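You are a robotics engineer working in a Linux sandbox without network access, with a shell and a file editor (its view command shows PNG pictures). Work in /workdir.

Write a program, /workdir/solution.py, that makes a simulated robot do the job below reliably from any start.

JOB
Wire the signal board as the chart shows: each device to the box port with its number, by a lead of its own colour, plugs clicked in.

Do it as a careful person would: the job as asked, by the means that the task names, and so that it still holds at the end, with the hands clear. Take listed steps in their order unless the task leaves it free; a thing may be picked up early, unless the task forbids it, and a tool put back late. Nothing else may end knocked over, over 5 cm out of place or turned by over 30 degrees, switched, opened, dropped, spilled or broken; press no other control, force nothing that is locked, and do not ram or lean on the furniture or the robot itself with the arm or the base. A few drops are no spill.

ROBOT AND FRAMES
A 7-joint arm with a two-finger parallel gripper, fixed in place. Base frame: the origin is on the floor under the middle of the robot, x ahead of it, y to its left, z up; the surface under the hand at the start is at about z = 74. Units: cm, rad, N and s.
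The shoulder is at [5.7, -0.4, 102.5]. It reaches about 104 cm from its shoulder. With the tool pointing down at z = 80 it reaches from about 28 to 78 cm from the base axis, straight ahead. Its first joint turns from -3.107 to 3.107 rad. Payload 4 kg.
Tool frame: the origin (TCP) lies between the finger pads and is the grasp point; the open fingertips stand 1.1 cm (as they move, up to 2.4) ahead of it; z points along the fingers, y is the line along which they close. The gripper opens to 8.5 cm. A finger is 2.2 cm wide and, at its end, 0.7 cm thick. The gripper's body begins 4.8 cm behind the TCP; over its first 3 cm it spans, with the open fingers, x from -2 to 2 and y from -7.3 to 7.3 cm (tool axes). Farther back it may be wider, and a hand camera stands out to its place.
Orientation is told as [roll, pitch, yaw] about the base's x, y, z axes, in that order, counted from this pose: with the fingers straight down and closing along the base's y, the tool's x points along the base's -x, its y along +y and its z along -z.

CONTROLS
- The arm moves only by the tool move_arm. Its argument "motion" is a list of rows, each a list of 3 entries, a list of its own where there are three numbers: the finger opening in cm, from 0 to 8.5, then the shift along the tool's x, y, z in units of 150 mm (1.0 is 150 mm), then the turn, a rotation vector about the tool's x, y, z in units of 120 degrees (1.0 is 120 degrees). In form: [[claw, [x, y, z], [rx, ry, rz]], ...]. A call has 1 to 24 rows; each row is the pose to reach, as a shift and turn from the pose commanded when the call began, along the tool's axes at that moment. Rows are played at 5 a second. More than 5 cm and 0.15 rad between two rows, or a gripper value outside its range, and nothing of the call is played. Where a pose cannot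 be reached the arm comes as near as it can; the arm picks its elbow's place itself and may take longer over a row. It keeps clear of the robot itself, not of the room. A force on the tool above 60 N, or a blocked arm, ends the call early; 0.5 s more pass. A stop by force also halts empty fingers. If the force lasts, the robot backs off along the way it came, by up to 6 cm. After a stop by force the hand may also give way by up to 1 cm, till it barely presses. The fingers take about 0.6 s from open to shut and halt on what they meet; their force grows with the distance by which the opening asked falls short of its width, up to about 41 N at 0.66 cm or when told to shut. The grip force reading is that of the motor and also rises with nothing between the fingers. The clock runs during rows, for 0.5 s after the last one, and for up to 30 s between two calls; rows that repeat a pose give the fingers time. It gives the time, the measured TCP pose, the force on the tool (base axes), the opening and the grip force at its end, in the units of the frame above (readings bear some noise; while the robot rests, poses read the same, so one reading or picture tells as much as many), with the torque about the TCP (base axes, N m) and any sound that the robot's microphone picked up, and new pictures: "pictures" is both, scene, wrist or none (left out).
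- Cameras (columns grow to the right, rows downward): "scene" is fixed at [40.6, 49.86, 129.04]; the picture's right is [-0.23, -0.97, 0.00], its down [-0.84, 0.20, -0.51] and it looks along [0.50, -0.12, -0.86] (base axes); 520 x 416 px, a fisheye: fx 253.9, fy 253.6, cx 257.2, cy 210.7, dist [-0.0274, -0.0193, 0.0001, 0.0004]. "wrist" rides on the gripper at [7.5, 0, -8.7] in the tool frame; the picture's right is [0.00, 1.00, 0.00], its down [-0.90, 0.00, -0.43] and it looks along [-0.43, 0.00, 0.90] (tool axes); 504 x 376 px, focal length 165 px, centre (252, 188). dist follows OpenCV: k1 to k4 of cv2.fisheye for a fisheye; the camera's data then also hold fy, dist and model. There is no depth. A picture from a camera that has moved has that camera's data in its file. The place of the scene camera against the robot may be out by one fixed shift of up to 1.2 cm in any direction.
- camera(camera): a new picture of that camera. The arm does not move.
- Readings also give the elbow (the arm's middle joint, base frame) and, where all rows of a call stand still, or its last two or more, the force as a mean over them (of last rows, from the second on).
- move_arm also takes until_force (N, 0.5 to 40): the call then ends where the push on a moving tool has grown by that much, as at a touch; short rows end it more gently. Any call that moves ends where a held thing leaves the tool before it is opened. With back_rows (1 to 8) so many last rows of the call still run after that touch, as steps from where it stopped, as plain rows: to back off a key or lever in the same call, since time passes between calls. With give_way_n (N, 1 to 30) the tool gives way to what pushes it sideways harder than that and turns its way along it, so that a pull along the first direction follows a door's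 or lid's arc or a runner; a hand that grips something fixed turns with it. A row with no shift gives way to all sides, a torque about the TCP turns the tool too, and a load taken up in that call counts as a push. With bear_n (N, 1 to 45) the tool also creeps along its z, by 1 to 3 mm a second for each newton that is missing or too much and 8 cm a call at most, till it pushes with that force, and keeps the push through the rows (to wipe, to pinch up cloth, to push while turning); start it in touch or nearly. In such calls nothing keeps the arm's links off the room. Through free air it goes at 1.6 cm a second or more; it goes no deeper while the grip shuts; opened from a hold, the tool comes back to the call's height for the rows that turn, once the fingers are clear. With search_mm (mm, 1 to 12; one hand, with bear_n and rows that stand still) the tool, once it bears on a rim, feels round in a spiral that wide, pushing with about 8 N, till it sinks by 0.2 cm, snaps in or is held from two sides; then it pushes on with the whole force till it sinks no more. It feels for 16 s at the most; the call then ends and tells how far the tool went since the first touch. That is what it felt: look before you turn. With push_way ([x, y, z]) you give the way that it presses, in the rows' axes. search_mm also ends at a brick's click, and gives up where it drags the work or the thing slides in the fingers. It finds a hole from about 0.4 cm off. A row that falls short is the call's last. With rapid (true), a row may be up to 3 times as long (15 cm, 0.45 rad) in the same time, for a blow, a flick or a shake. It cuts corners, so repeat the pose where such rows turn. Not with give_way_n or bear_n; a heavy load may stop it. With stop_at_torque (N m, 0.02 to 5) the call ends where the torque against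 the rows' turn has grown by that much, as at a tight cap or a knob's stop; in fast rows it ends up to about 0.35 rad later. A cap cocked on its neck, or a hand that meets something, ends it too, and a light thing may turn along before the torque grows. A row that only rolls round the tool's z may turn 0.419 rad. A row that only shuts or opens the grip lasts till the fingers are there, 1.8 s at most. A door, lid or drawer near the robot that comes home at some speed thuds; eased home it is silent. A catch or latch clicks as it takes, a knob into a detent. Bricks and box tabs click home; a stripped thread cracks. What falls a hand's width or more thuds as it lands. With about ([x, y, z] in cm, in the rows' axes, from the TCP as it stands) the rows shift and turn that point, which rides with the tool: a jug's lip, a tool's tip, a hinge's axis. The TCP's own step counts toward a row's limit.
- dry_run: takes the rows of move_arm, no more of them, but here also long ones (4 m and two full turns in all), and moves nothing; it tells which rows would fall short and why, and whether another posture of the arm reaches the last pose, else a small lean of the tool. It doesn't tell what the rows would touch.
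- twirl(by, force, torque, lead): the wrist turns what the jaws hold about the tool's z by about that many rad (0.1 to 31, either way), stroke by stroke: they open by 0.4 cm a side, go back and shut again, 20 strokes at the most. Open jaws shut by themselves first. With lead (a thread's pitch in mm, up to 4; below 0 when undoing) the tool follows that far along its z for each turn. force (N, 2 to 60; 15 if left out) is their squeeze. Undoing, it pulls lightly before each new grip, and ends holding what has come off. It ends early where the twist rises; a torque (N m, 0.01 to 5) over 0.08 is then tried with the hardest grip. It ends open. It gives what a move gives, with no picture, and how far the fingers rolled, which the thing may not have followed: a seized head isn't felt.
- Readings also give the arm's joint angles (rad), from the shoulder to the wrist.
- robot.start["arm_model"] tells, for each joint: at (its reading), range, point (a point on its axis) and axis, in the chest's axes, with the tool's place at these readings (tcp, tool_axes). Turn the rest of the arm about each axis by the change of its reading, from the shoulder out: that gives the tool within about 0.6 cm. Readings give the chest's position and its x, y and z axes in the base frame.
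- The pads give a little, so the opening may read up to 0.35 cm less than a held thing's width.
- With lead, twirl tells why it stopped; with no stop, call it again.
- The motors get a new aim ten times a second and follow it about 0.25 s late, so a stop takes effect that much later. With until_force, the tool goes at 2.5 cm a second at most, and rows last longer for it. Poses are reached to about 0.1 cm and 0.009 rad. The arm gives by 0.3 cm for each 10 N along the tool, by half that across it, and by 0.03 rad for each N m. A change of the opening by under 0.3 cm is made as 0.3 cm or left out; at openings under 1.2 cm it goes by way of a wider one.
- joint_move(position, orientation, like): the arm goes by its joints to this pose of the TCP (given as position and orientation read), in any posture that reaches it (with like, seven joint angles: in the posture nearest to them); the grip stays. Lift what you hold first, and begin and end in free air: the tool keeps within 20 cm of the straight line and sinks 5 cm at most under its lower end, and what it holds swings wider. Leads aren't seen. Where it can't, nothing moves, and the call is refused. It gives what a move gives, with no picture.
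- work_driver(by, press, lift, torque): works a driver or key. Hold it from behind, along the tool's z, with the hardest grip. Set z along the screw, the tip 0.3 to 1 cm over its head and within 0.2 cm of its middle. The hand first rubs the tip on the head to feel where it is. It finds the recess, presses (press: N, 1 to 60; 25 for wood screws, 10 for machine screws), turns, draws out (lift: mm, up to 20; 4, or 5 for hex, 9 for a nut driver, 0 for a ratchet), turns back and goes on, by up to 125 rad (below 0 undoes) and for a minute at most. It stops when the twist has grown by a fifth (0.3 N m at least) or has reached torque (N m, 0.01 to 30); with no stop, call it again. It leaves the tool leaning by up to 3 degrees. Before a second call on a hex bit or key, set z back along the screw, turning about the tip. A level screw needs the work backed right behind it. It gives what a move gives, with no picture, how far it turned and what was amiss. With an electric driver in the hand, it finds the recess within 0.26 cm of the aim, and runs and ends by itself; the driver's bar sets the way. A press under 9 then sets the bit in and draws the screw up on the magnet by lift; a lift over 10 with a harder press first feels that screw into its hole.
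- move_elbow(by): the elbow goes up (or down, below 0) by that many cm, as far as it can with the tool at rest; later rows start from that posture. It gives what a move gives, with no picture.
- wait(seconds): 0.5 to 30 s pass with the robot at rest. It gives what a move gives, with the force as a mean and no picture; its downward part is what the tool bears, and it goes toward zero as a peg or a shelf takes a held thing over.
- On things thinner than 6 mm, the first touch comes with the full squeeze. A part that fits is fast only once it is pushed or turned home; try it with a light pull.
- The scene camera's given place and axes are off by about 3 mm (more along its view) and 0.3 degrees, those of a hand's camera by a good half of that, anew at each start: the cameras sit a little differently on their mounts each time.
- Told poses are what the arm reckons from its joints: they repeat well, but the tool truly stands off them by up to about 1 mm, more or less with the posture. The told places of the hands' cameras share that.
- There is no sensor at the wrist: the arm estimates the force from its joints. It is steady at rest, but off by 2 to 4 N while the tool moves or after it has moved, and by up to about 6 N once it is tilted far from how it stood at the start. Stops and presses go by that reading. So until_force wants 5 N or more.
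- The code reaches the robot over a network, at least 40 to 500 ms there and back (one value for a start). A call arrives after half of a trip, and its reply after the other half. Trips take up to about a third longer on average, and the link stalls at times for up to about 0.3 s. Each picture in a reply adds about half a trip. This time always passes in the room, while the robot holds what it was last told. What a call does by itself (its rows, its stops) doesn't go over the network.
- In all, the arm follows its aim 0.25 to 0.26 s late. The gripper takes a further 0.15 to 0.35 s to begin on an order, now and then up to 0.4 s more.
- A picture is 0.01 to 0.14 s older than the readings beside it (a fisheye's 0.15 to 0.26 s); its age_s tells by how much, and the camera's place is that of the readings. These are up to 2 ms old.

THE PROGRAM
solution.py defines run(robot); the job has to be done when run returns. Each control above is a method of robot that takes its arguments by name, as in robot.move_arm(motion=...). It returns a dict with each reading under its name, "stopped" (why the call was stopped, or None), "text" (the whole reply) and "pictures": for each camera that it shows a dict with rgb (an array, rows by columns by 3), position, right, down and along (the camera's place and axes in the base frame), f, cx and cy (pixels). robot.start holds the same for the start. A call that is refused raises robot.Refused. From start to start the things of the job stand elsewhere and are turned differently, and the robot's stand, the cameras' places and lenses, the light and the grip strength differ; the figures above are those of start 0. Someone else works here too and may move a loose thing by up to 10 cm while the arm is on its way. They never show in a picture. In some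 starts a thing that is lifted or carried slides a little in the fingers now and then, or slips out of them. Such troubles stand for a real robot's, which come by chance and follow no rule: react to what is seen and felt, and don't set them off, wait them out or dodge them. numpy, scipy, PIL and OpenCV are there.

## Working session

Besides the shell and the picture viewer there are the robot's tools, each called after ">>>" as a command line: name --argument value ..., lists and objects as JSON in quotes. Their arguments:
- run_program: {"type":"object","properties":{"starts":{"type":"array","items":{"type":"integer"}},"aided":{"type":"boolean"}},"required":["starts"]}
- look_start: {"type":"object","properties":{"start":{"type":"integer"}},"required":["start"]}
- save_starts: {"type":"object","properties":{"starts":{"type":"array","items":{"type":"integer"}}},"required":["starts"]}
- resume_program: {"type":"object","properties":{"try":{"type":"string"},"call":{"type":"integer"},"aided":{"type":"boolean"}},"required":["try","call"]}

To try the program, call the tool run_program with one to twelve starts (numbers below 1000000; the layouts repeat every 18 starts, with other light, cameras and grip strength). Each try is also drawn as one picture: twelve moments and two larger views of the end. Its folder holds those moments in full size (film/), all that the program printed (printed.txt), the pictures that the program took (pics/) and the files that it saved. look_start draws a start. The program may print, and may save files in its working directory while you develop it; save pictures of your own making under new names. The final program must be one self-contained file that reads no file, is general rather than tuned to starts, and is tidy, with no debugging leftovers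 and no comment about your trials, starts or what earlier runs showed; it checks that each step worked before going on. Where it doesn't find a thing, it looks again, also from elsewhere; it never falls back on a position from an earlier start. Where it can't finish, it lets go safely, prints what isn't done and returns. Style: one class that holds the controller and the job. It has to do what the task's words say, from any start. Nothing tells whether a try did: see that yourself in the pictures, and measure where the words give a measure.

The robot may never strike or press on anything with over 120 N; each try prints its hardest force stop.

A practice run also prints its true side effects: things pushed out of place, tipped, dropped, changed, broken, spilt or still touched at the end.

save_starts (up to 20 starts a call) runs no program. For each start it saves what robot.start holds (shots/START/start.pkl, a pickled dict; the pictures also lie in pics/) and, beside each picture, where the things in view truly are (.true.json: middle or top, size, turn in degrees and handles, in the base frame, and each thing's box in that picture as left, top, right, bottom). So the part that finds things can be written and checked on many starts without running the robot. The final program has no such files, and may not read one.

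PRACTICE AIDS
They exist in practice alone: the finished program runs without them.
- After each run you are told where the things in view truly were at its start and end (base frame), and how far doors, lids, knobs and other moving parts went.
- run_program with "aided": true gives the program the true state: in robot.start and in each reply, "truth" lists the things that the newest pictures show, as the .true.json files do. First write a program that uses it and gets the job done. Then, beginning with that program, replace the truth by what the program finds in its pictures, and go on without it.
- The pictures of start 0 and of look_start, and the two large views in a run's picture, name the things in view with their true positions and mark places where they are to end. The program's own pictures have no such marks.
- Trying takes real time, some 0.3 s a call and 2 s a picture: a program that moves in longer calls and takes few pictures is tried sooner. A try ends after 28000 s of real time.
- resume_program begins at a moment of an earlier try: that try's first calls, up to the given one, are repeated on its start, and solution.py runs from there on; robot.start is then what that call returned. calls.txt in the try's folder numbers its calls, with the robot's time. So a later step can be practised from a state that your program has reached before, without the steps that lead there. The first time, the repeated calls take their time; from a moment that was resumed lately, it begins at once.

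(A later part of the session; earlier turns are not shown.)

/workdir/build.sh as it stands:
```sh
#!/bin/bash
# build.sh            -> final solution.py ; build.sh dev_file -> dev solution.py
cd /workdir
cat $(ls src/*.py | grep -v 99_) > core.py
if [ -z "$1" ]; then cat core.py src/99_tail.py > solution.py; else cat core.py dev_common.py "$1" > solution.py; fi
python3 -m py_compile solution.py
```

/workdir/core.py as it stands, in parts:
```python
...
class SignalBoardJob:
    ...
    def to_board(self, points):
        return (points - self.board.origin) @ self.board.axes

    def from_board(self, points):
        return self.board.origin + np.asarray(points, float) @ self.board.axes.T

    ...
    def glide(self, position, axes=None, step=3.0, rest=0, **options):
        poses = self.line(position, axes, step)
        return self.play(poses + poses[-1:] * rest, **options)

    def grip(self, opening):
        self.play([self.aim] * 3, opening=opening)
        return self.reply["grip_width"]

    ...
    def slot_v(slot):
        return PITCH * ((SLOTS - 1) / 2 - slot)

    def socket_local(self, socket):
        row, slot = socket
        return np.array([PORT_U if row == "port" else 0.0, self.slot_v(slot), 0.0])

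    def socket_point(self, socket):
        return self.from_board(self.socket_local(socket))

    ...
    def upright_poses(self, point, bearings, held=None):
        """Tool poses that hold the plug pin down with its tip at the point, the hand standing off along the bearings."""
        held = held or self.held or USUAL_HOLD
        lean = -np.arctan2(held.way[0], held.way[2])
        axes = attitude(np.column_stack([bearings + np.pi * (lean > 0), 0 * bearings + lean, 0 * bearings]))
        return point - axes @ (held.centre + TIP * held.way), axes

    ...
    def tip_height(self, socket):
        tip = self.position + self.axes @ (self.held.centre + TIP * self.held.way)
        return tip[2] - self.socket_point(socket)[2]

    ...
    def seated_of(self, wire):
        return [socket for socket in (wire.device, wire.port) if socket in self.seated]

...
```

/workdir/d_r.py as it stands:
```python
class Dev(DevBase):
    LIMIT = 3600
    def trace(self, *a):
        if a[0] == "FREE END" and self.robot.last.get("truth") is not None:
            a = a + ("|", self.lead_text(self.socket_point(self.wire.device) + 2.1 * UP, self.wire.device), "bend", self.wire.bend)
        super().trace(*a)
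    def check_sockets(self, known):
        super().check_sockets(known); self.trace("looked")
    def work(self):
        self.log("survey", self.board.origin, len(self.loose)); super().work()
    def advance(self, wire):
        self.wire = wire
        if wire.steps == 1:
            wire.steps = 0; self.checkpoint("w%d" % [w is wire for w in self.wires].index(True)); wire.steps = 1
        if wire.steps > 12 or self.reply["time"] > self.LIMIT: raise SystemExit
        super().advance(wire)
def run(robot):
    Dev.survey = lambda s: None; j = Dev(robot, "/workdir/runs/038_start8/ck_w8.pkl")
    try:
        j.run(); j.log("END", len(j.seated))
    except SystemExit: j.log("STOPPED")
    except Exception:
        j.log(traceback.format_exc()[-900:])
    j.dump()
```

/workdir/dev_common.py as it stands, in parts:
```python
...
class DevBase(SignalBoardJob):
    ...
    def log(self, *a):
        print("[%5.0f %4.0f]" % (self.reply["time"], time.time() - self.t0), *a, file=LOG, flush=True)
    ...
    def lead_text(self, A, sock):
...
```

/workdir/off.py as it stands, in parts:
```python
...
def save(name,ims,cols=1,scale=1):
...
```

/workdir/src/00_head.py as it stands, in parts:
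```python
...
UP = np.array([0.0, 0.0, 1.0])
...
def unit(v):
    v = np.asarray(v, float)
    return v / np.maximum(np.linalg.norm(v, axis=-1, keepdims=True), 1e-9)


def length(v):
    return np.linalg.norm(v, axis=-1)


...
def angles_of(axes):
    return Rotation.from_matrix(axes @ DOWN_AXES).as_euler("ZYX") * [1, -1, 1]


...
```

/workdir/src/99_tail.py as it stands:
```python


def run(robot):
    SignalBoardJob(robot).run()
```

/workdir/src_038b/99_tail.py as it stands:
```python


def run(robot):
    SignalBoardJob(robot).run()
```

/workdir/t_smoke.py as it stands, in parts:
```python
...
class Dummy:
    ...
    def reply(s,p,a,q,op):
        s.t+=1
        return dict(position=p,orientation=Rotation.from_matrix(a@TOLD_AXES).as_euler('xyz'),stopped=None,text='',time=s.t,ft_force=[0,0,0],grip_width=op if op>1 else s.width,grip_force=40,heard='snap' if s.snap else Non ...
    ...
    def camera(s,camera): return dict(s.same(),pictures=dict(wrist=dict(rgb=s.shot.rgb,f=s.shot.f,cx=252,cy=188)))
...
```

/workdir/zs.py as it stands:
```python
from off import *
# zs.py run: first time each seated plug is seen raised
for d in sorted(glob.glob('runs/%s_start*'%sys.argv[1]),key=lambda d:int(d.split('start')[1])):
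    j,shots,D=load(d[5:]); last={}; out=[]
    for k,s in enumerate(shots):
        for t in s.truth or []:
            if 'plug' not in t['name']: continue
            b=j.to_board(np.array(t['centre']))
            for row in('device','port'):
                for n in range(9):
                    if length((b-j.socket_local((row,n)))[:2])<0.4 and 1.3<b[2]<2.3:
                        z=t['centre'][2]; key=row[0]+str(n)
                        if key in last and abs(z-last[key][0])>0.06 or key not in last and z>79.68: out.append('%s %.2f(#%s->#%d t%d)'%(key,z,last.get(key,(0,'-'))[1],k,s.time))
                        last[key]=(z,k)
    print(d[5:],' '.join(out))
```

```bash
cd /workdir; grep -h "MET" runs/044_*/log.txt | cut -c1-220; python3 zs.py 044
```

```text
[ 1009  894] MET table 0.37 [0.0, 0.0, 3.3] stopped in row 6: the force on the tool changed by as much as was asked; the commanded pose now lies on the row's line, as far along as the tool got #78
[ 1999 1643] MET [ 0.02 -0.29  0.39] [-0.33 -0.17  0.93] [ 0.7 -4.6  1. ] [-0.3 -5.5  7. ] None [50.    0.    0.    0.62 -0.1   2.3   4.16] call 808 #131
[ 1386 1244] MET [ 0.08 -0.17  0.29] [-0.29 -0.37  0.88] [-1.  -1.8 -0.3] [ 0.8 -2.7  3.6] None [62.   -8.    0.    0.62 -0.1   2.9   1.85] call 673 #107
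[  917  776] MET [0.07 0.02 0.36] [0.02 0.11 0.99] [-0.2  1.4  0.5] [-0.6  1.3  4.1] stopped in row 5: the force on the tool changed by as much as was asked; the commanded pose now lies on the row's line, as far along as
[ 1408 1135] MET [ 0.2  -0.16  0.17] [-0.15 -0.41  0.9 ] [-2.8  0.2  0.5] [-1.5 -1.2  4.4] None [58.   -8.    0.    0.62 -0.1   2.9   1.88] call 608 #94
[ 2522 2028] MET [-0.23  0.48  0.19] [-0.65  0.38  0.66] [-5.6  0.3  1.8] [-7.2  3.5  3.8] None 0 call 1124 #212
[ 2693 2147] MET [-0.18  0.47  0.28] [-0.65  0.38  0.66] [-0.6  0.7  1.1] [-3.8  5.   5.1] None 0 call 1202 #242
[ 2800 2221] MET [-0.3   0.54  0.4 ] [-0.65  0.38  0.66] [-2.3 -1.4  0.3] [-3.2 -0.1  1.8] stopped in row 5: the force on the tool changed by as much as was asked; the commanded pose now lies on the row's line, as far al
[ 2906 2291] MET [-0.13  0.42  0.28] [-0.65  0.38  0.66] [-2.6 -0.3  1.7] [-4.5  4.8  3.7] None 0 call 1298 #282
[ 3010 2357] MET [-0.16  0.41  0.31] [-0.65  0.38  0.66] [-2.6  0.6  3. ] [-3.2  4.3  4.6] None 0 call 1346 #302
[ 3115 2423] MET [-0.14  0.4   0.29] [-0.65  0.38  0.66] [-3.5  0.7  1.5] [-5.1  3.8  2.8] None 0 call 1395 #322
[ 3222 2492] MET [-0.18  0.35  0.28] [-0.65  0.38  0.66] [-1.3 -0.3 -0.5] [-3.2  2.5  3.8] None 0 call 1444 #342
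[  322  291] MET [ 0.25 -0.15  0.4 ] [-0.23 -0.08  0.97] [ 0.3 -1.   1.6] [ 1.1 -1.6  7.5] None [ 45.     0.   -20.     0.4    1.3    2.3   19.12] call 147 #24
[  200  181] MET [-0.09  0.18  0.33] [-0.21  0.3   0.93] [-0.4 -1.3 -1.5] [-2.1 -0.9  4.1] None [50.    0.    0.    0.62 -0.1   2.9   0.63] call 87 #16
[  134  127] MET [0.19 0.04 0.36] [-0.12  0.12  0.99] [ 0.5 -0.8  1.9] [-0.9  0.   7.3] None [-24.     0.     0.     0.9   -0.1    2.9    0.57] call 60 #13
[ 2356 2373] MET [-0.03 -0.51  1.07] [-0.01 -0.48  0.88] [2.6 0.5 1.2] [1.2 0.9 1.5] stopped in row 5: the force on the tool changed by as much as was asked; the commanded pose now lies on the row's line, as far along as
044_start18 
044_start19 
044_start20 p0 79.70(#-->#34 t348) p0 80.10(#47->#50 t555) d1 79.80(#49->#50 t555)
044_start21 
044_start22 d2 79.70(#212->#213 t2534) d2 79.80(#282->#283 t2917)
044_start23 
044_start24 
044_start25 p4 79.80(#-->#52 t840)
044_start26 
044_start27 
044_start28 d3 79.70(#23->#24 t432) p1 79.70(#23->#24 t432)
044_start33 d1 79.70(#60->#61 t888) d1 79.60(#75->#76 t1493)
```

```bash
cd /workdir; awk 'NR>=325 && NR<=350' runs/044_start33/calls.txt | cut -c1-200; ls runs/044_start33/film; cat d_p.py | head -40
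```

```text
325 696.1 s move_arm
326 696.9 s move_arm
327 698.6 s move_arm
328 700.0 s move_arm
329 704.4 s move_arm
330 709.1 s move_arm
331 712.7 s wait
332 716.4 s move_arm
333 720.2 s move_arm
334 721.8 s move_arm
335 724.8 s move_arm
336 726.1 s move_arm
337 728.2 s move_arm
338 729.4 s move_arm
339 731.4 s move_arm
340 732.4 s move_arm
341 734.4 s move_arm
342 735.4 s move_arm
343 737.5 s move_arm
344 738.6 s move_arm
345 740.6 s move_arm
346 741.6 s move_arm
347 743.5 s move_arm
348 744.6 s move_arm
349 746.4 s move_arm
350 747.7 s move_arm
00_0s.png
01_91s.png
02_188s.png
03_377s.png
04_729s.png
05_998s.png
06_1227s.png
07_1679s.png
08_2296s.png
09_2829s.png
10_3300s.png
11_3666s.png
class Dev(DevBase):
    def A(self):
        ps = [t for t in self.robot.last["truth"] if t["name"] == "blue plug"]
        t = min(ps, key=lambda t: length(np.array(t["centre"]) - self.position))
        return t["centre"], t["tilt"]
    def st(self, tag):
        self.log(tag, self.position - self.p0, self.reply["ft_force"], self.reply["grip_width"], self.reply["grip_force"], self.A(), self.reply.get("heard"))
def run(robot):
    j = Dev(robot, "/workdir/runs/019_start1/ck_w0.pkl")
    try:
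        j.aim = (j.position, j.axes); j.opening = 0.0
        j.scene(); j.p0 = p0 = j.position
        mid = p0 + [-0.05, -0.2, 0]
        for d in ([0, -1, 0], [1, 0, 0], [-1, 0, 0], [0, 1, 0]):
            d = np.array(d, float); j.log("DIR", d)
            j.glide(mid + 0.45 * d - 0.4 * UP, step=0.2)
            j.glide(mid + 0.45 * d + [0, -0.15, -1.45], step=0.2); j.st("push")
            for k in range(10):
                if j.reply.get("heard"): break
                j.glide(j.aim[0] - 0.07 * d, step=0.2); j.st("  in")
            j.glide(mid - 0.7 * UP, step=0.3)
            for k in range(8):
                j.glide(j.aim[0] + 0.4 * UP, step=0.2)
                f = j.reply["ft_force"][2]
                j.log("   pull", f, j.A(), j.reply.get("heard"))
                if j.A()[0][2] > 80.0: break
    except Exception:
        j.log(traceback.format_exc())
    j.dump()
```

View /workdir/runs/044_start33/film.png

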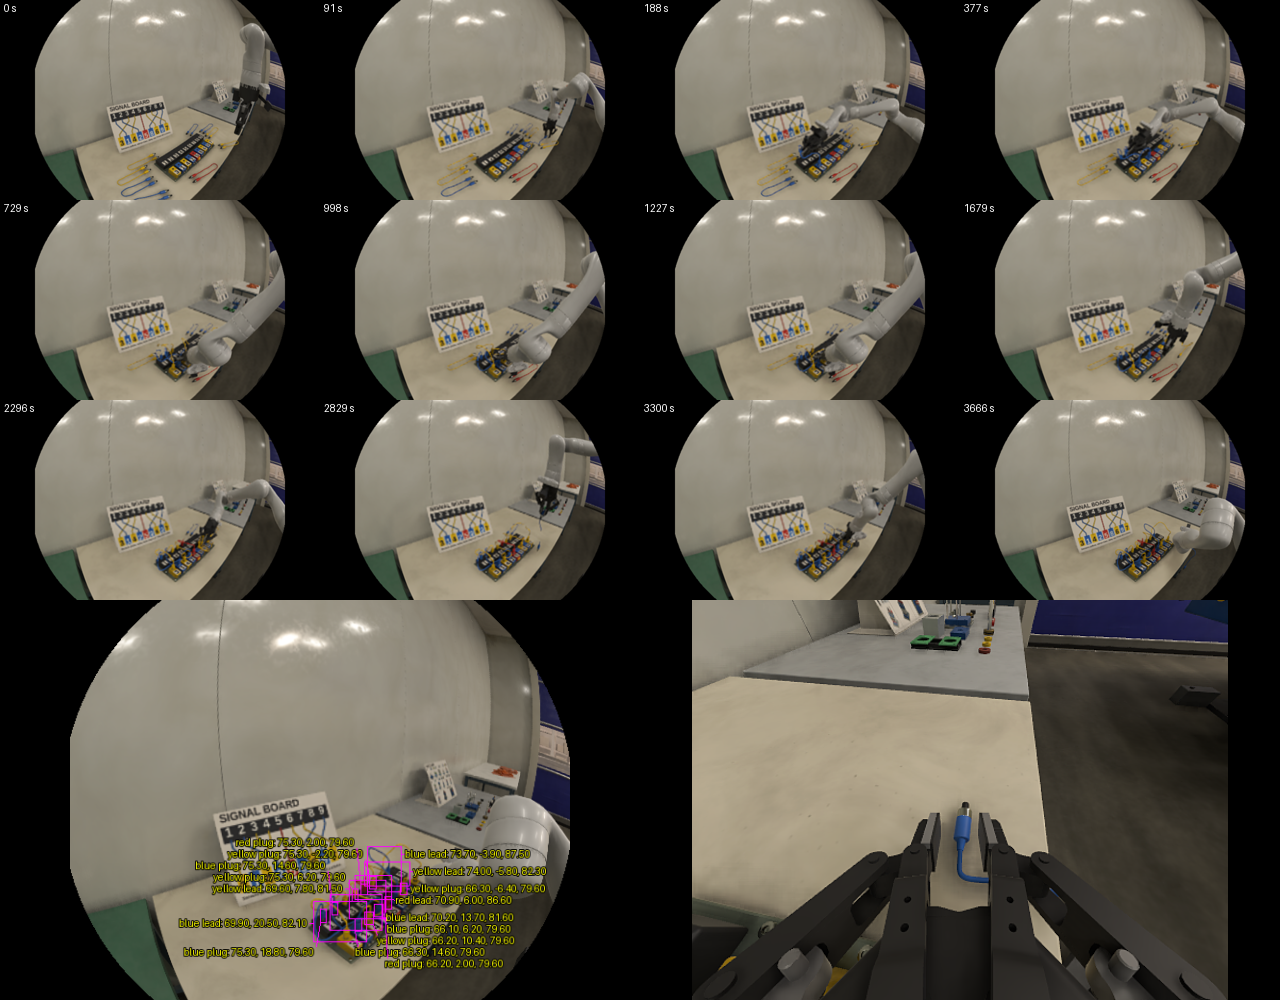

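```bash
cd /workdir; cat > d_q.py <<'E'
from PIL import Image
def run(robot):
    j = DevBase(robot, "/workdir/runs/044_start33/ck_w3.pkl")
    j.aim = (j.position, j.axes); j.opening = 0.0
    j.held = Record(colour="yellow", centre=np.array([-0.53, 0, 1.93]), way=unit([0.64, 0, 0.76]), width=1.6)
    sock = ("device", 2)
    def st(tag):
        r = robot.camera(camera="wrist")
        ps = [t for t in r["truth"] if t["name"] == "yellow plug"]
        t = min(ps, key=lambda t: length(np.array(t["centre"]) - j.position))
        print(tag, "true-believed", np.array(t["centre"]) - (j.position + j.axes @ (j.held.centre + 0.425 * j.held.way)), "tilt", t.get("tilt"), "rel", np.array(t["centre"]) - j.socket_point(sock), "F", j.reply["ft_force"], "tip", round(j.tip_height(sock), 2))
        return r["pictures"]["wrist"]["rgb"]
    print(j.socket_point(sock), j.joints)
    a = st("hover")
    P, A = j.upright_poses(j.socket_point(sock), np.array([np.radians(145)])); p, ax = P[0], A[0]
    j.glide(p + 0.3 * UP, ax, step=0.4, rest=2); b = st("above")
    for z in (0.1, -0.1, -0.2, -0.3, -0.4, -0.5):
        j.glide(p + z * UP, ax, step=0.1, rest=2); c = st("z %.1f" % z)
    Image.fromarray(np.hstack([a, b, c]).astype(np.uint8)).save("sheet.png")
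E
./build.sh d_q.py
```

```text
(no output)
```

>>> resume_program --try "044_start33" --call 333 --aided true

```text
start 33: the program ran to its end; ended at 733 s after 15 calls; force stops 0; side effects: sb yellow0 lead a is still touched; sb blue1 lead is still touched; picture: runs/045_start33/film.png
truly, at the start (base frame, cm): yellow lead middle [77.0, 38.5, 74.3]; yellow plug middle [75.3, 28.5, 74.8], turned 100.0 degrees; yellow plug middle [78.7, 28.5, 74.8], turned 161.0 degrees; blue lead middle [61.4, 40.4, 74.3]; blue plug middle [56.8, 31.5, 74.8], turned 29.0 degrees; blue plug middle [60.0, 30.5, 74.8], turned 134.0 degrees; yellow lead middle [82.9, 28.7, 74.3]; yellow plug middle [80.5, 18.9, 74.8], turned 105.0 degrees; yellow plug middle [83.8, 18.6, 74.8], turned 155.0 degrees; blue lead middle [69.7, 40.7, 74.3]; blue plug middle [67.3, 30.9, 74.8], turned 43.0 degrees; blue plug middle [70.7, 30.6, 74.8], turned 148.0 degrees; red lead middle [52.5, 4.0, 74.3]; red plug middle [53.4, 14.1, 74.8], turned -167.0 degrees; red plug middle [56.7, 13.2, 74.8], turned -41.0 degrees; blue lead middle [76.9, -36.5, 74.3]
truly, at the end (base frame, cm): yellow lead middle [69.9, 3.4, 82.4]; yellow plug middle [66.2, 10.3, 80.5], turned 146.0 degrees; yellow plug middle [60.1, -0.2, 75.4], turned -112.0 degrees; blue lead middle [70.9, 20.5, 85.9]; blue plug middle [66.2, 14.6, 79.6], turned 87.0 degrees; blue plug middle [75.3, 18.8, 79.6], turned -73.0 degrees; yellow lead middle [82.9, 28.7, 74.3]; yellow plug middle [80.5, 18.9, 74.8], turned 105.0 degrees; yellow plug middle [83.8, 18.6, 74.8], turned 155.0 degrees; blue lead middle [69.4, 14.4, 84.0]; blue plug middle [66.2, 6.2, 79.6], turned 142.0 degrees; blue plug middle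 [75.3, 14.6, 79.6], turned -63.0 degrees; red lead middle [52.5, 3.9, 74.3]; red plug middle [53.7, 14.0, 74.8], turned -79.0 degrees; red plug middle [56.7, 13.0, 74.8], turned -111.0 degrees; blue lead middle [76.9, -36.5, 74.3]
[66.25 10.36 78.06] [ 0.43  0.77 -0.09  1.72  1.25  0.72  1.03]
hover true-believed [-0.03 -0.02  0.02] tilt 1 rel [0.05 0.04 4.64] F [1.8, 0.5, -0.9] tip 1.95
above true-believed [-0.02 -0.   -0.02] tilt 1 rel [-0.05 -0.06  3.04] F [3.9, 0.9, -0.6] tip 0.38
z 0.1 true-believed [-0.03 -0.   -0.  ] tilt 1 rel [-0.05 -0.06  2.84] F [3.2, 1.3, -1.1] tip 0.16
z -0.1 true-believed [-0.02 -0.   -0.01] tilt 1 rel [-0.05 -0.06  2.64] F [3.2, 1.2, -0.3] tip -0.03
z -0.2 true-believed [-0.01 -0.01 -0.04] tilt 1 rel [-0.05 -0.06  2.54] F [2.1, 0.9, 0.4] tip -0.09
z -0.3 true-believed [-0.08 -0.03 -0.05] tilt 1 rel [-0.05 -0.06  2.44] F [3.2, 0.9, 1.9] tip -0.18
z -0.4 true-believed [-0.08 -0.04 -0.03] tilt 1 rel [-0.05 -0.06  2.44] F [3.1, 0.5, 2.6] tip -0.21
z -0.5 true-believed [-0.08 -0.04  0.03] tilt 1 rel [-0.05 -0.06  2.44] F [2.3, 0.5, 4.3] tip -0.27
```

View /workdir/runs/045_start33/sheet.png

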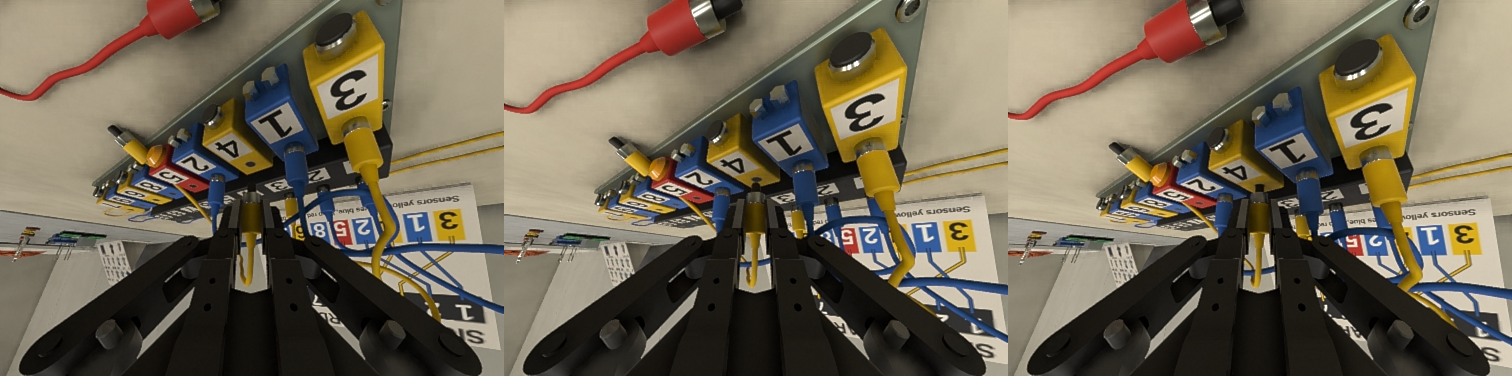

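```bash
cd /workdir; sed -n 1,48p runs/044_start20/log.txt | grep -v measured | cut -c1-170; awk 'NR>=208 && NR<=226' runs/044_start20/calls.txt | tr '\n' ';'; cat > d_q.py <<'E'
from PIL import Image
def run(robot):
    j = DevBase(robot, "/workdir/runs/044_start20/ck_w1.pkl")
    j.aim = (j.position, j.axes); j.opening = robot.start["grip_width"] > 2 and 2.4 or 0.0
    print(robot.start["grip_width"], j.to_board(j.position), np.degrees(angles_of(j.axes)))
    ims = []
    def st(tag):
        w = robot.camera(camera="wrist")["pictures"]["wrist"]["rgb"]; r = robot.camera(camera="scene"); s = r["pictures"]["scene"]["rgb"]
        L = [t for t in r["truth"] if t["name"] == "blue lead"]; t = min(L, key=lambda t: length(np.array(t["centre"]) - j.socket_point(("port", 0))))
        print(tag, j.reply["ft_force"], j.reply.get("heard"), "lead", j.to_board(np.array(t["corners"])).round(0).tolist())
        ims.append(np.hstack([w[:, 40:464], cv2.resize(s[190:310, 240:360], (376, 376), interpolation=cv2.INTER_CUBIC)]))
    j.grip(2.4); p, a = j.aim; side = a[:, 1] * np.sign(a[0, 1])
    for back, out in ((0, 0), (3.5, 0), (3.5, 3), (3.5, 6.5), (6, 6.5), (9, 6.5)):
        j.glide(p - back * a[:, 2] + out * side, step=1.0, rest=2); st((back, out))
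    Image.fromarray(np.vstack([np.hstack(ims[k:k + 2]) for k in (0, 2, 4)]).astype(np.uint8)).save("sheet.png")
E
./build.sh d_q.py
```

```text
[    9    3] swing True 9.1s
[   66   55] survey [51.22  2.04 78.05] 18
[   66   55] CHECKPOINT w0 call 26
[   66   57] insertion ('device', 1) 90.0 0.39 #9
[   66   58] chosen blue [-10.71  27.22  -3.2 ] -80.0 True -1.0 #9
[   91   81] closing #11
[   93   82] grip 1.55 45.1 [-0.58  0.02  1.9 ] [ 0.64 -0.    0.77] [50.    0.    0.    0.62 -0.1   2.9   0.2 ] [-79.39  50.19  -0.52] #11
[   95   85] insertion ('device', 1) 90.0 0.45 #11
[  109  104] hanging #11
[  126  124] PECKS ('device', 1) 0.04 [-0.42] [0. 0.] #11
[  129  128] PUSH True -0.55/6 -1.09/10 [-0.03 -0.02] [-0.03 -0.1 ] #11
[  219  206] FREE END [-8.6  9.6] None | unseen bend -1.0 #31
[  219  206] insertion ('device', 1) 90.0 0.39 #31
[  232  211] closing #31
[  234  212] grip 1.55 45.0 [-0.38  0.01  1.81] [ 0.65 -0.    0.76] 0 [ 89.93 -40.62  -0.11] #31
[  235  214] HEARD pop call 97
[  235  214] insertion ('device', 1) 90.0 0.41 #31
[  243  221] hanging #31
[  258  234] PECKS ('device', 1) 0.09 [-0.29] [0. 0.] #31
[  263  239] PUSH True -0.46/6 -0.71/17 -1.08/11 [-0.01  0.02] [-0.01 -0.03] #31
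[  281  254] FREE END [-5.9  3.6] (array([-7.94,  3.88,  1.38]), array([155.31, -24.45]), True) | unseen bend -1.0 #33
[  291  259] closing #33
[  293  261] grip 1.55 44.5 [0.24 0.05 2.2 ] [-0.91 -0.    0.41] [-24.     0.   -15.     0.62  -0.1    2.9    2.18] [-30.57   1.03 -13.58] #33
[  295  262] insertion ('port', 0) -90.0 0.33 #33
[  317  290] PECKS ('port', 0) -0.04 [-0.03, -0.27] [-0.25  0.  ] #33
[  324  298] PUSH True -0.47/5 -0.66/14 -1.08/12 [-0.03  0.14] [-0.01  0.15] #33
[  333  307] SNAG 6.5 [-4.7 -2.5 -0.2] #33
[  338  313] HEARD pop call 138
[  348  326] EMPTY ('device', 1) #34
[  351  329] looked #35
[  394  373] FREE END [ 0.  12.6] (array([ 5.62, 11.7 ,  4.64]), array([-101.72,    3.58]), False) | unseen bend -1.0 #45
[  404  376] closing #45
[  406  377] grip 1.52 44.5 [-0.04 -0.01  2.08] [-1.   -0.01  0.  ] [0.   0.   0.   0.4  0.   2.9  1.81] [78.7  -3.72  0.17] #45
[  420  389] set down [-10.45  21.24  -2.52] 147.5 0.0 3.21 #45
[  426  394] FREE END [-10.45  21.24] None | unseen bend -1.0 #47
[  426  395] insertion ('port', 0) 100.0 1.76 #47
[  436  399] closing #47
[  438  400] grip 1.55 44.7 [-0.42 -0.03  1.84] [0.65 0.01 0.76] 0 [100.47 -40.22   0.63] #47
[  439  401] HEARD pop call 182
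[  439  401] insertion ('device', 1) 90.0 0.4 #47
[  448  409] hanging #47
208 507.8 s move_arm;209 511.0 s move_arm;210 512.6 s move_arm;211 515.5 s move_arm;212 517.3 s move_arm;213 519.1 s move_arm;214 520.5 s move_arm;215 522.0 s move_arm;216 523.8 s move_arm;217 526.4 s move_arm;218 529.3 s move_arm;219 530.7 s move_arm;220 534.3 s move_arm;221 536.6 s move_arm;222 538.0 s move_arm;223 541.4 s move_arm;224 547.0 s move_arm;225 550.6 s move_elbow;226 555.4 s move_arm;
```

>>> resume_program --try "044_start20" --call 215 --aided true

```text
start 20: the program ran to its end; ended at 544 s after 19 calls; force stops 0; side effects: sb blue1 lead is still touched; picture: runs/046_start20/film.png
truly, at the start (base frame, cm): yellow lead middle [62.5, 38.4, 74.3]; yellow plug middle [60.3, 28.5, 74.8], turned 107.0 degrees; yellow plug middle [63.7, 28.3, 74.8], turned 156.0 degrees; blue lead middle [40.4, 38.8, 74.3]; blue plug middle [40.6, 28.8, 74.8], turned 57.0 degrees; blue plug middle [43.9, 29.4, 74.8], turned 162.0 degrees; yellow lead middle [67.5, 42.0, 74.3]; yellow plug middle [67.8, 31.9, 74.8], turned 121.0 degrees; yellow plug middle [71.1, 32.6, 74.8], turned 171.0 degrees; blue lead middle [55.6, 36.5, 74.3]; blue plug middle [53.3, 26.8, 74.8], turned 43.0 degrees; blue plug middle [56.7, 26.6, 74.8], turned 149.0 degrees; red lead middle [37.2, -5.4, 74.3]; red plug middle [36.9, 4.7, 74.8], turned -160.0 degrees; red plug middle [40.2, 4.2, 74.8], turned -34.0 degrees; blue lead middle [62.0, -34.5, 74.3]
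truly, at the end (base frame, cm): yellow lead middle [62.5, 38.4, 74.3]; yellow plug middle [60.3, 28.5, 74.8], turned 107.0 degrees; yellow plug middle [63.7, 28.3, 74.8], turned 156.0 degrees; blue lead middle [60.5, 12.9, 82.6]; blue plug middle [60.9, 18.2, 79.8], turned 78.0 degrees; blue plug middle [51.3, 14.6, 79.6], turned -48.0 degrees; yellow lead middle [67.5, 42.0, 74.3]; yellow plug middle [67.8, 31.9, 74.8], turned 121.0 degrees; yellow plug middle [71.1, 32.6, 74.8], turned 171.0 degrees; blue lead middle [55.6, 36.5, 74.3]; blue plug middle [53.3, 26.8, 74.8], turned 43.0 degrees; blue plug middle [56.7, 26.6, 74.8], turned 149.0 degrees; red plug middle [40.2, 4.2, 74.8], turned -24.0 degrees; blue lead middle [62.0, -34.5, 74.3]; blue plug middle [60.3, -24.6, 74.8], turned -80.0 degrees; blue plug middle [63.7, -24.6, 74.8], turned -48.0 degrees
1.55 [ 9.09 15.12  2.87] [90.39 66.    0.  ]
(0, 0) [-1.7, -1.2, 1.1] None lead [[7.0, 9.0, 0.0], [12.0, 14.0, 3.0], [11.0, 16.0, 5.0], [-0.0, 13.0, 4.0]]
(3.5, 0) [0.7, -0.3, -0.9] None lead [[7.0, 8.0, 1.0], [12.0, 13.0, 4.0], [9.0, 17.0, 4.0], [-0.0, 13.0, 4.0]]
(3.5, 3) [-4.9, -1.8, 0.7] None lead [[-0.0, 13.0, 4.0], [14.0, 13.0, 3.0], [11.0, 16.0, 5.0], [-0.0, 13.0, 4.0]]
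(3.5, 6.5) [-6.7, -0.1, 2.2] None lead [[0.0, 13.0, 4.0], [16.0, 13.0, 3.0], [15.0, 14.0, 4.0], [0.0, 13.0, 4.0]]
(6, 6.5) [-5.5, 4.0, 0.4] None lead [[0.0, 13.0, 4.0], [16.0, 11.0, 4.0], [11.0, 15.0, 5.0], [0.0, 13.0, 4.0]]
(9, 6.5) [-10.9, 10.8, 0.6] None lead [[15.0, 9.0, 4.0], [16.0, 9.0, 5.0], [0.0, 13.0, 5.0], [0.0, 13.0, 4.0]]
```

View /workdir/runs/046_start20/sheet.png

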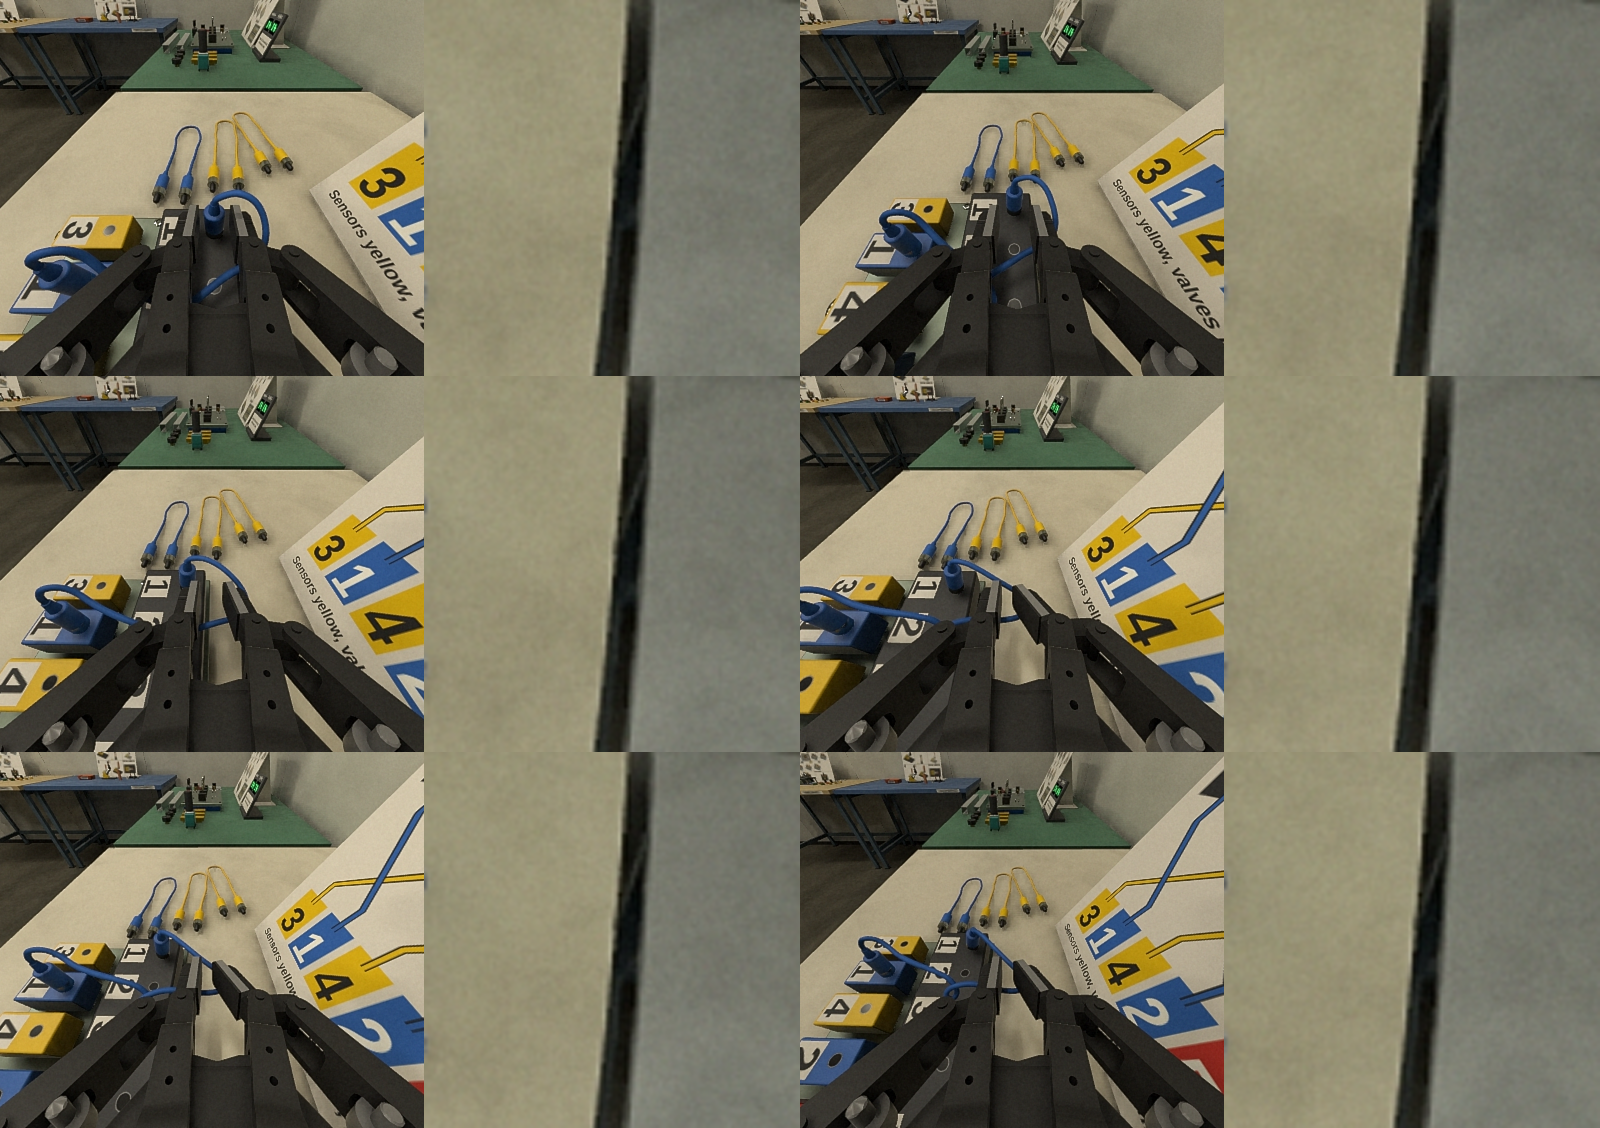

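```bash
cd /workdir; cat > d_w.py <<'E'
from PIL import Image
class Dev(DevBase):
    ims = []
    def crop(self, tag):
        r = self.robot.camera(camera="scene"); P = r["pictures"]["scene"]
        l = (self.spot - P["position"]) @ np.column_stack([P["right"], P["down"], P["along"]])
        if "dist" in P and P.get("model") == "fisheye":
            x, y = cv2.fisheye.projectPoints(l[None, None], np.zeros(3), np.zeros(3), np.array([[P["f"], 0, P["cx"]], [0, P["fy"], P["cy"]], [0, 0, 1]]), np.array(P["dist"], float))[0][0, 0]
        else: x, y = P["cx"] + P["f"] * l[0] / l[2], P["cy"] + P["f"] * l[1] / l[2]
        h = int(P["f"] * 24 / length(l)); im = cv2.copyMakeBorder(np.asarray(P["rgb"], np.uint8), h, h, h, h, 0)[int(y):int(y) + 2 * h, int(x):int(x) + 2 * h]
        im = cv2.resize(im, (380, 380), interpolation=cv2.INTER_CUBIC); im = np.clip(im * (215 / np.percentile(im, 92)), 0, 255).astype(np.uint8); cv2.putText(im, tag, (4, 16), 0, 0.5, (255, 0, 255), 1); self.ims.append(im)
        A = self.position + self.axes @ self.held.centre if self.held else self.socket_point(self.wire.device) + 2.1 * UP
        print(tag, "hand", self.to_board(self.position).round(1), np.degrees(angles_of(self.axes)).round(), self.lead_text(A, self.wire.device))
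    def trace(self, *a):
        super().trace(*a)
        if a[0] == "hanging": self.crop("hanging"); self.landing = True
    def play_stations(self, chain, rest=0, step=3.5):
        if not getattr(self, "landing", False): return super().play_stations(chain, rest, step)
        self.landing = False
        pts = [chain[0] + (chain[1] - chain[0]) * k / 4 for k in range(5)] + list(chain[2:])
        for k, (a, b) in enumerate(zip(pts, pts[1:])):
            super().play_stations([a, b], 0, step)
            if k != 4: self.crop("leg %d" % k)
        return True
    def back_away(self, s, b):
        self.crop("released"); super().back_away(s, b); self.crop("away")
def run(robot):
    j = Dev(robot, "/workdir/runs/RUN/ck_wWIRE.pkl"); w = j.wire = j.wires[WIRE]
    j.spot = j.from_board([-8, j.slot_v(w.device[1]), 3])
    for _ in range(4):
        if j.seated_of(w): break
        j.advance(w)
    print("aim", j.to_board(w.end) - j.socket_local(w.device), "bend", w.bend)
    while len(j.ims) % 4: j.ims.append(j.ims[0] * 0)
    Image.fromarray(np.vstack([np.hstack(j.ims[k:k + 4]) for k in range(0, len(j.ims), 4)])).save("sheet.png")
E
cat > mkw.sh <<'E'
sed "s/RUN/$1/; s/WIRE/$2/g" ${3:-d_w.py} > d_r.py; ./build.sh d_r.py; grep "CHECKPOINT w$2" runs/$1/log.txt
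E
chmod +x mkw.sh; ./mkw.sh 044_start20 0
```

```text
[   66   55] CHECKPOINT w0 call 26
```

>>> resume_program --try "044_start20" --call 26 --aided true

```text
start 20: the program ran to its end; ended at 146 s after 38 calls; force stops 0; side effects: none; picture: runs/047_start20/film.png
truly, at the start (base frame, cm): yellow lead middle [62.5, 38.4, 74.3]; yellow plug middle [60.3, 28.5, 74.8], turned 107.0 degrees; yellow plug middle [63.7, 28.3, 74.8], turned 156.0 degrees; blue lead middle [40.4, 38.8, 74.3]; blue plug middle [40.6, 28.8, 74.8], turned 57.0 degrees; blue plug middle [43.9, 29.4, 74.8], turned 162.0 degrees; yellow lead middle [67.5, 42.0, 74.3]; yellow plug middle [67.8, 31.9, 74.8], turned 121.0 degrees; yellow plug middle [71.1, 32.6, 74.8], turned 171.0 degrees; blue lead middle [55.6, 36.5, 74.3]; blue plug middle [53.3, 26.8, 74.8], turned 43.0 degrees; blue plug middle [56.7, 26.6, 74.8], turned 149.0 degrees; red lead middle [37.2, -5.4, 74.3]; red plug middle [36.9, 4.7, 74.8], turned -160.0 degrees; red plug middle [40.2, 4.2, 74.8], turned -34.0 degrees; blue lead middle [62.0, -34.5, 74.3]
truly, at the end (base frame, cm): yellow lead middle [62.5, 38.4, 74.3]; yellow plug middle [60.3, 28.5, 74.8], turned 107.0 degrees; yellow plug middle [63.7, 28.3, 74.8], turned 156.0 degrees; blue lead middle [50.2, 6.8, 82.1]; blue plug middle [51.2, 14.5, 79.6], turned 84.0 degrees; blue plug middle [42.5, 11.6, 75.3], turned -166.0 degrees; yellow lead middle [67.5, 42.0, 74.3]; yellow plug middle [67.8, 31.9, 74.8], turned 121.0 degrees; yellow plug middle [71.1, 32.6, 74.8], turned 171.0 degrees; blue lead middle [55.6, 36.5, 74.3]; blue plug middle [53.3, 26.8, 74.8], turned 43.0 degrees; blue plug middle [56.7, 26.6, 74.8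], turned 149.0 degrees; red lead middle [37.2, -5.4, 74.3]; red plug middle [36.9, 4.7, 74.8], turned -160.0 degrees; red plug middle [40.2, 4.2, 74.8], turned -34.0 degrees; blue lead middle [62.0, -34.5, 74.3]
hanging hand [-7.2 17.1 29. ] [90.  2.  0.] unseen
leg 0 hand [-7.3 17.1 24.4] [90. -9. -0.] tail(-5 -5 18) via (-7 3 28)(-5 -5 19)
leg 1 hand [-7.2 17.1 19.9] [ 90. -19.  -0.] tail(-5 -8 17) via (-7 3 24)(-5 -8 18)
leg 2 hand [-7.3 17.  15.4] [ 90. -30.  -0.] tail(-7 -10 16) via (-7 3 20)(-6 -10 18)
leg 3 hand [-7.3 17.1 10.9] [ 90. -40.  -0.] unseen
leg 5 hand [ 0.1 14.2  6.2] [ 90. -40.   0.] unseen
released hand [-0.  14.1  3.3] [ 90. -40.   0.] unseen
away hand [-0.  24.4 14.3] [ 90. -40.  -0.] unseen
aim [-8.6 -3.  -4. ] bend -1.0
```

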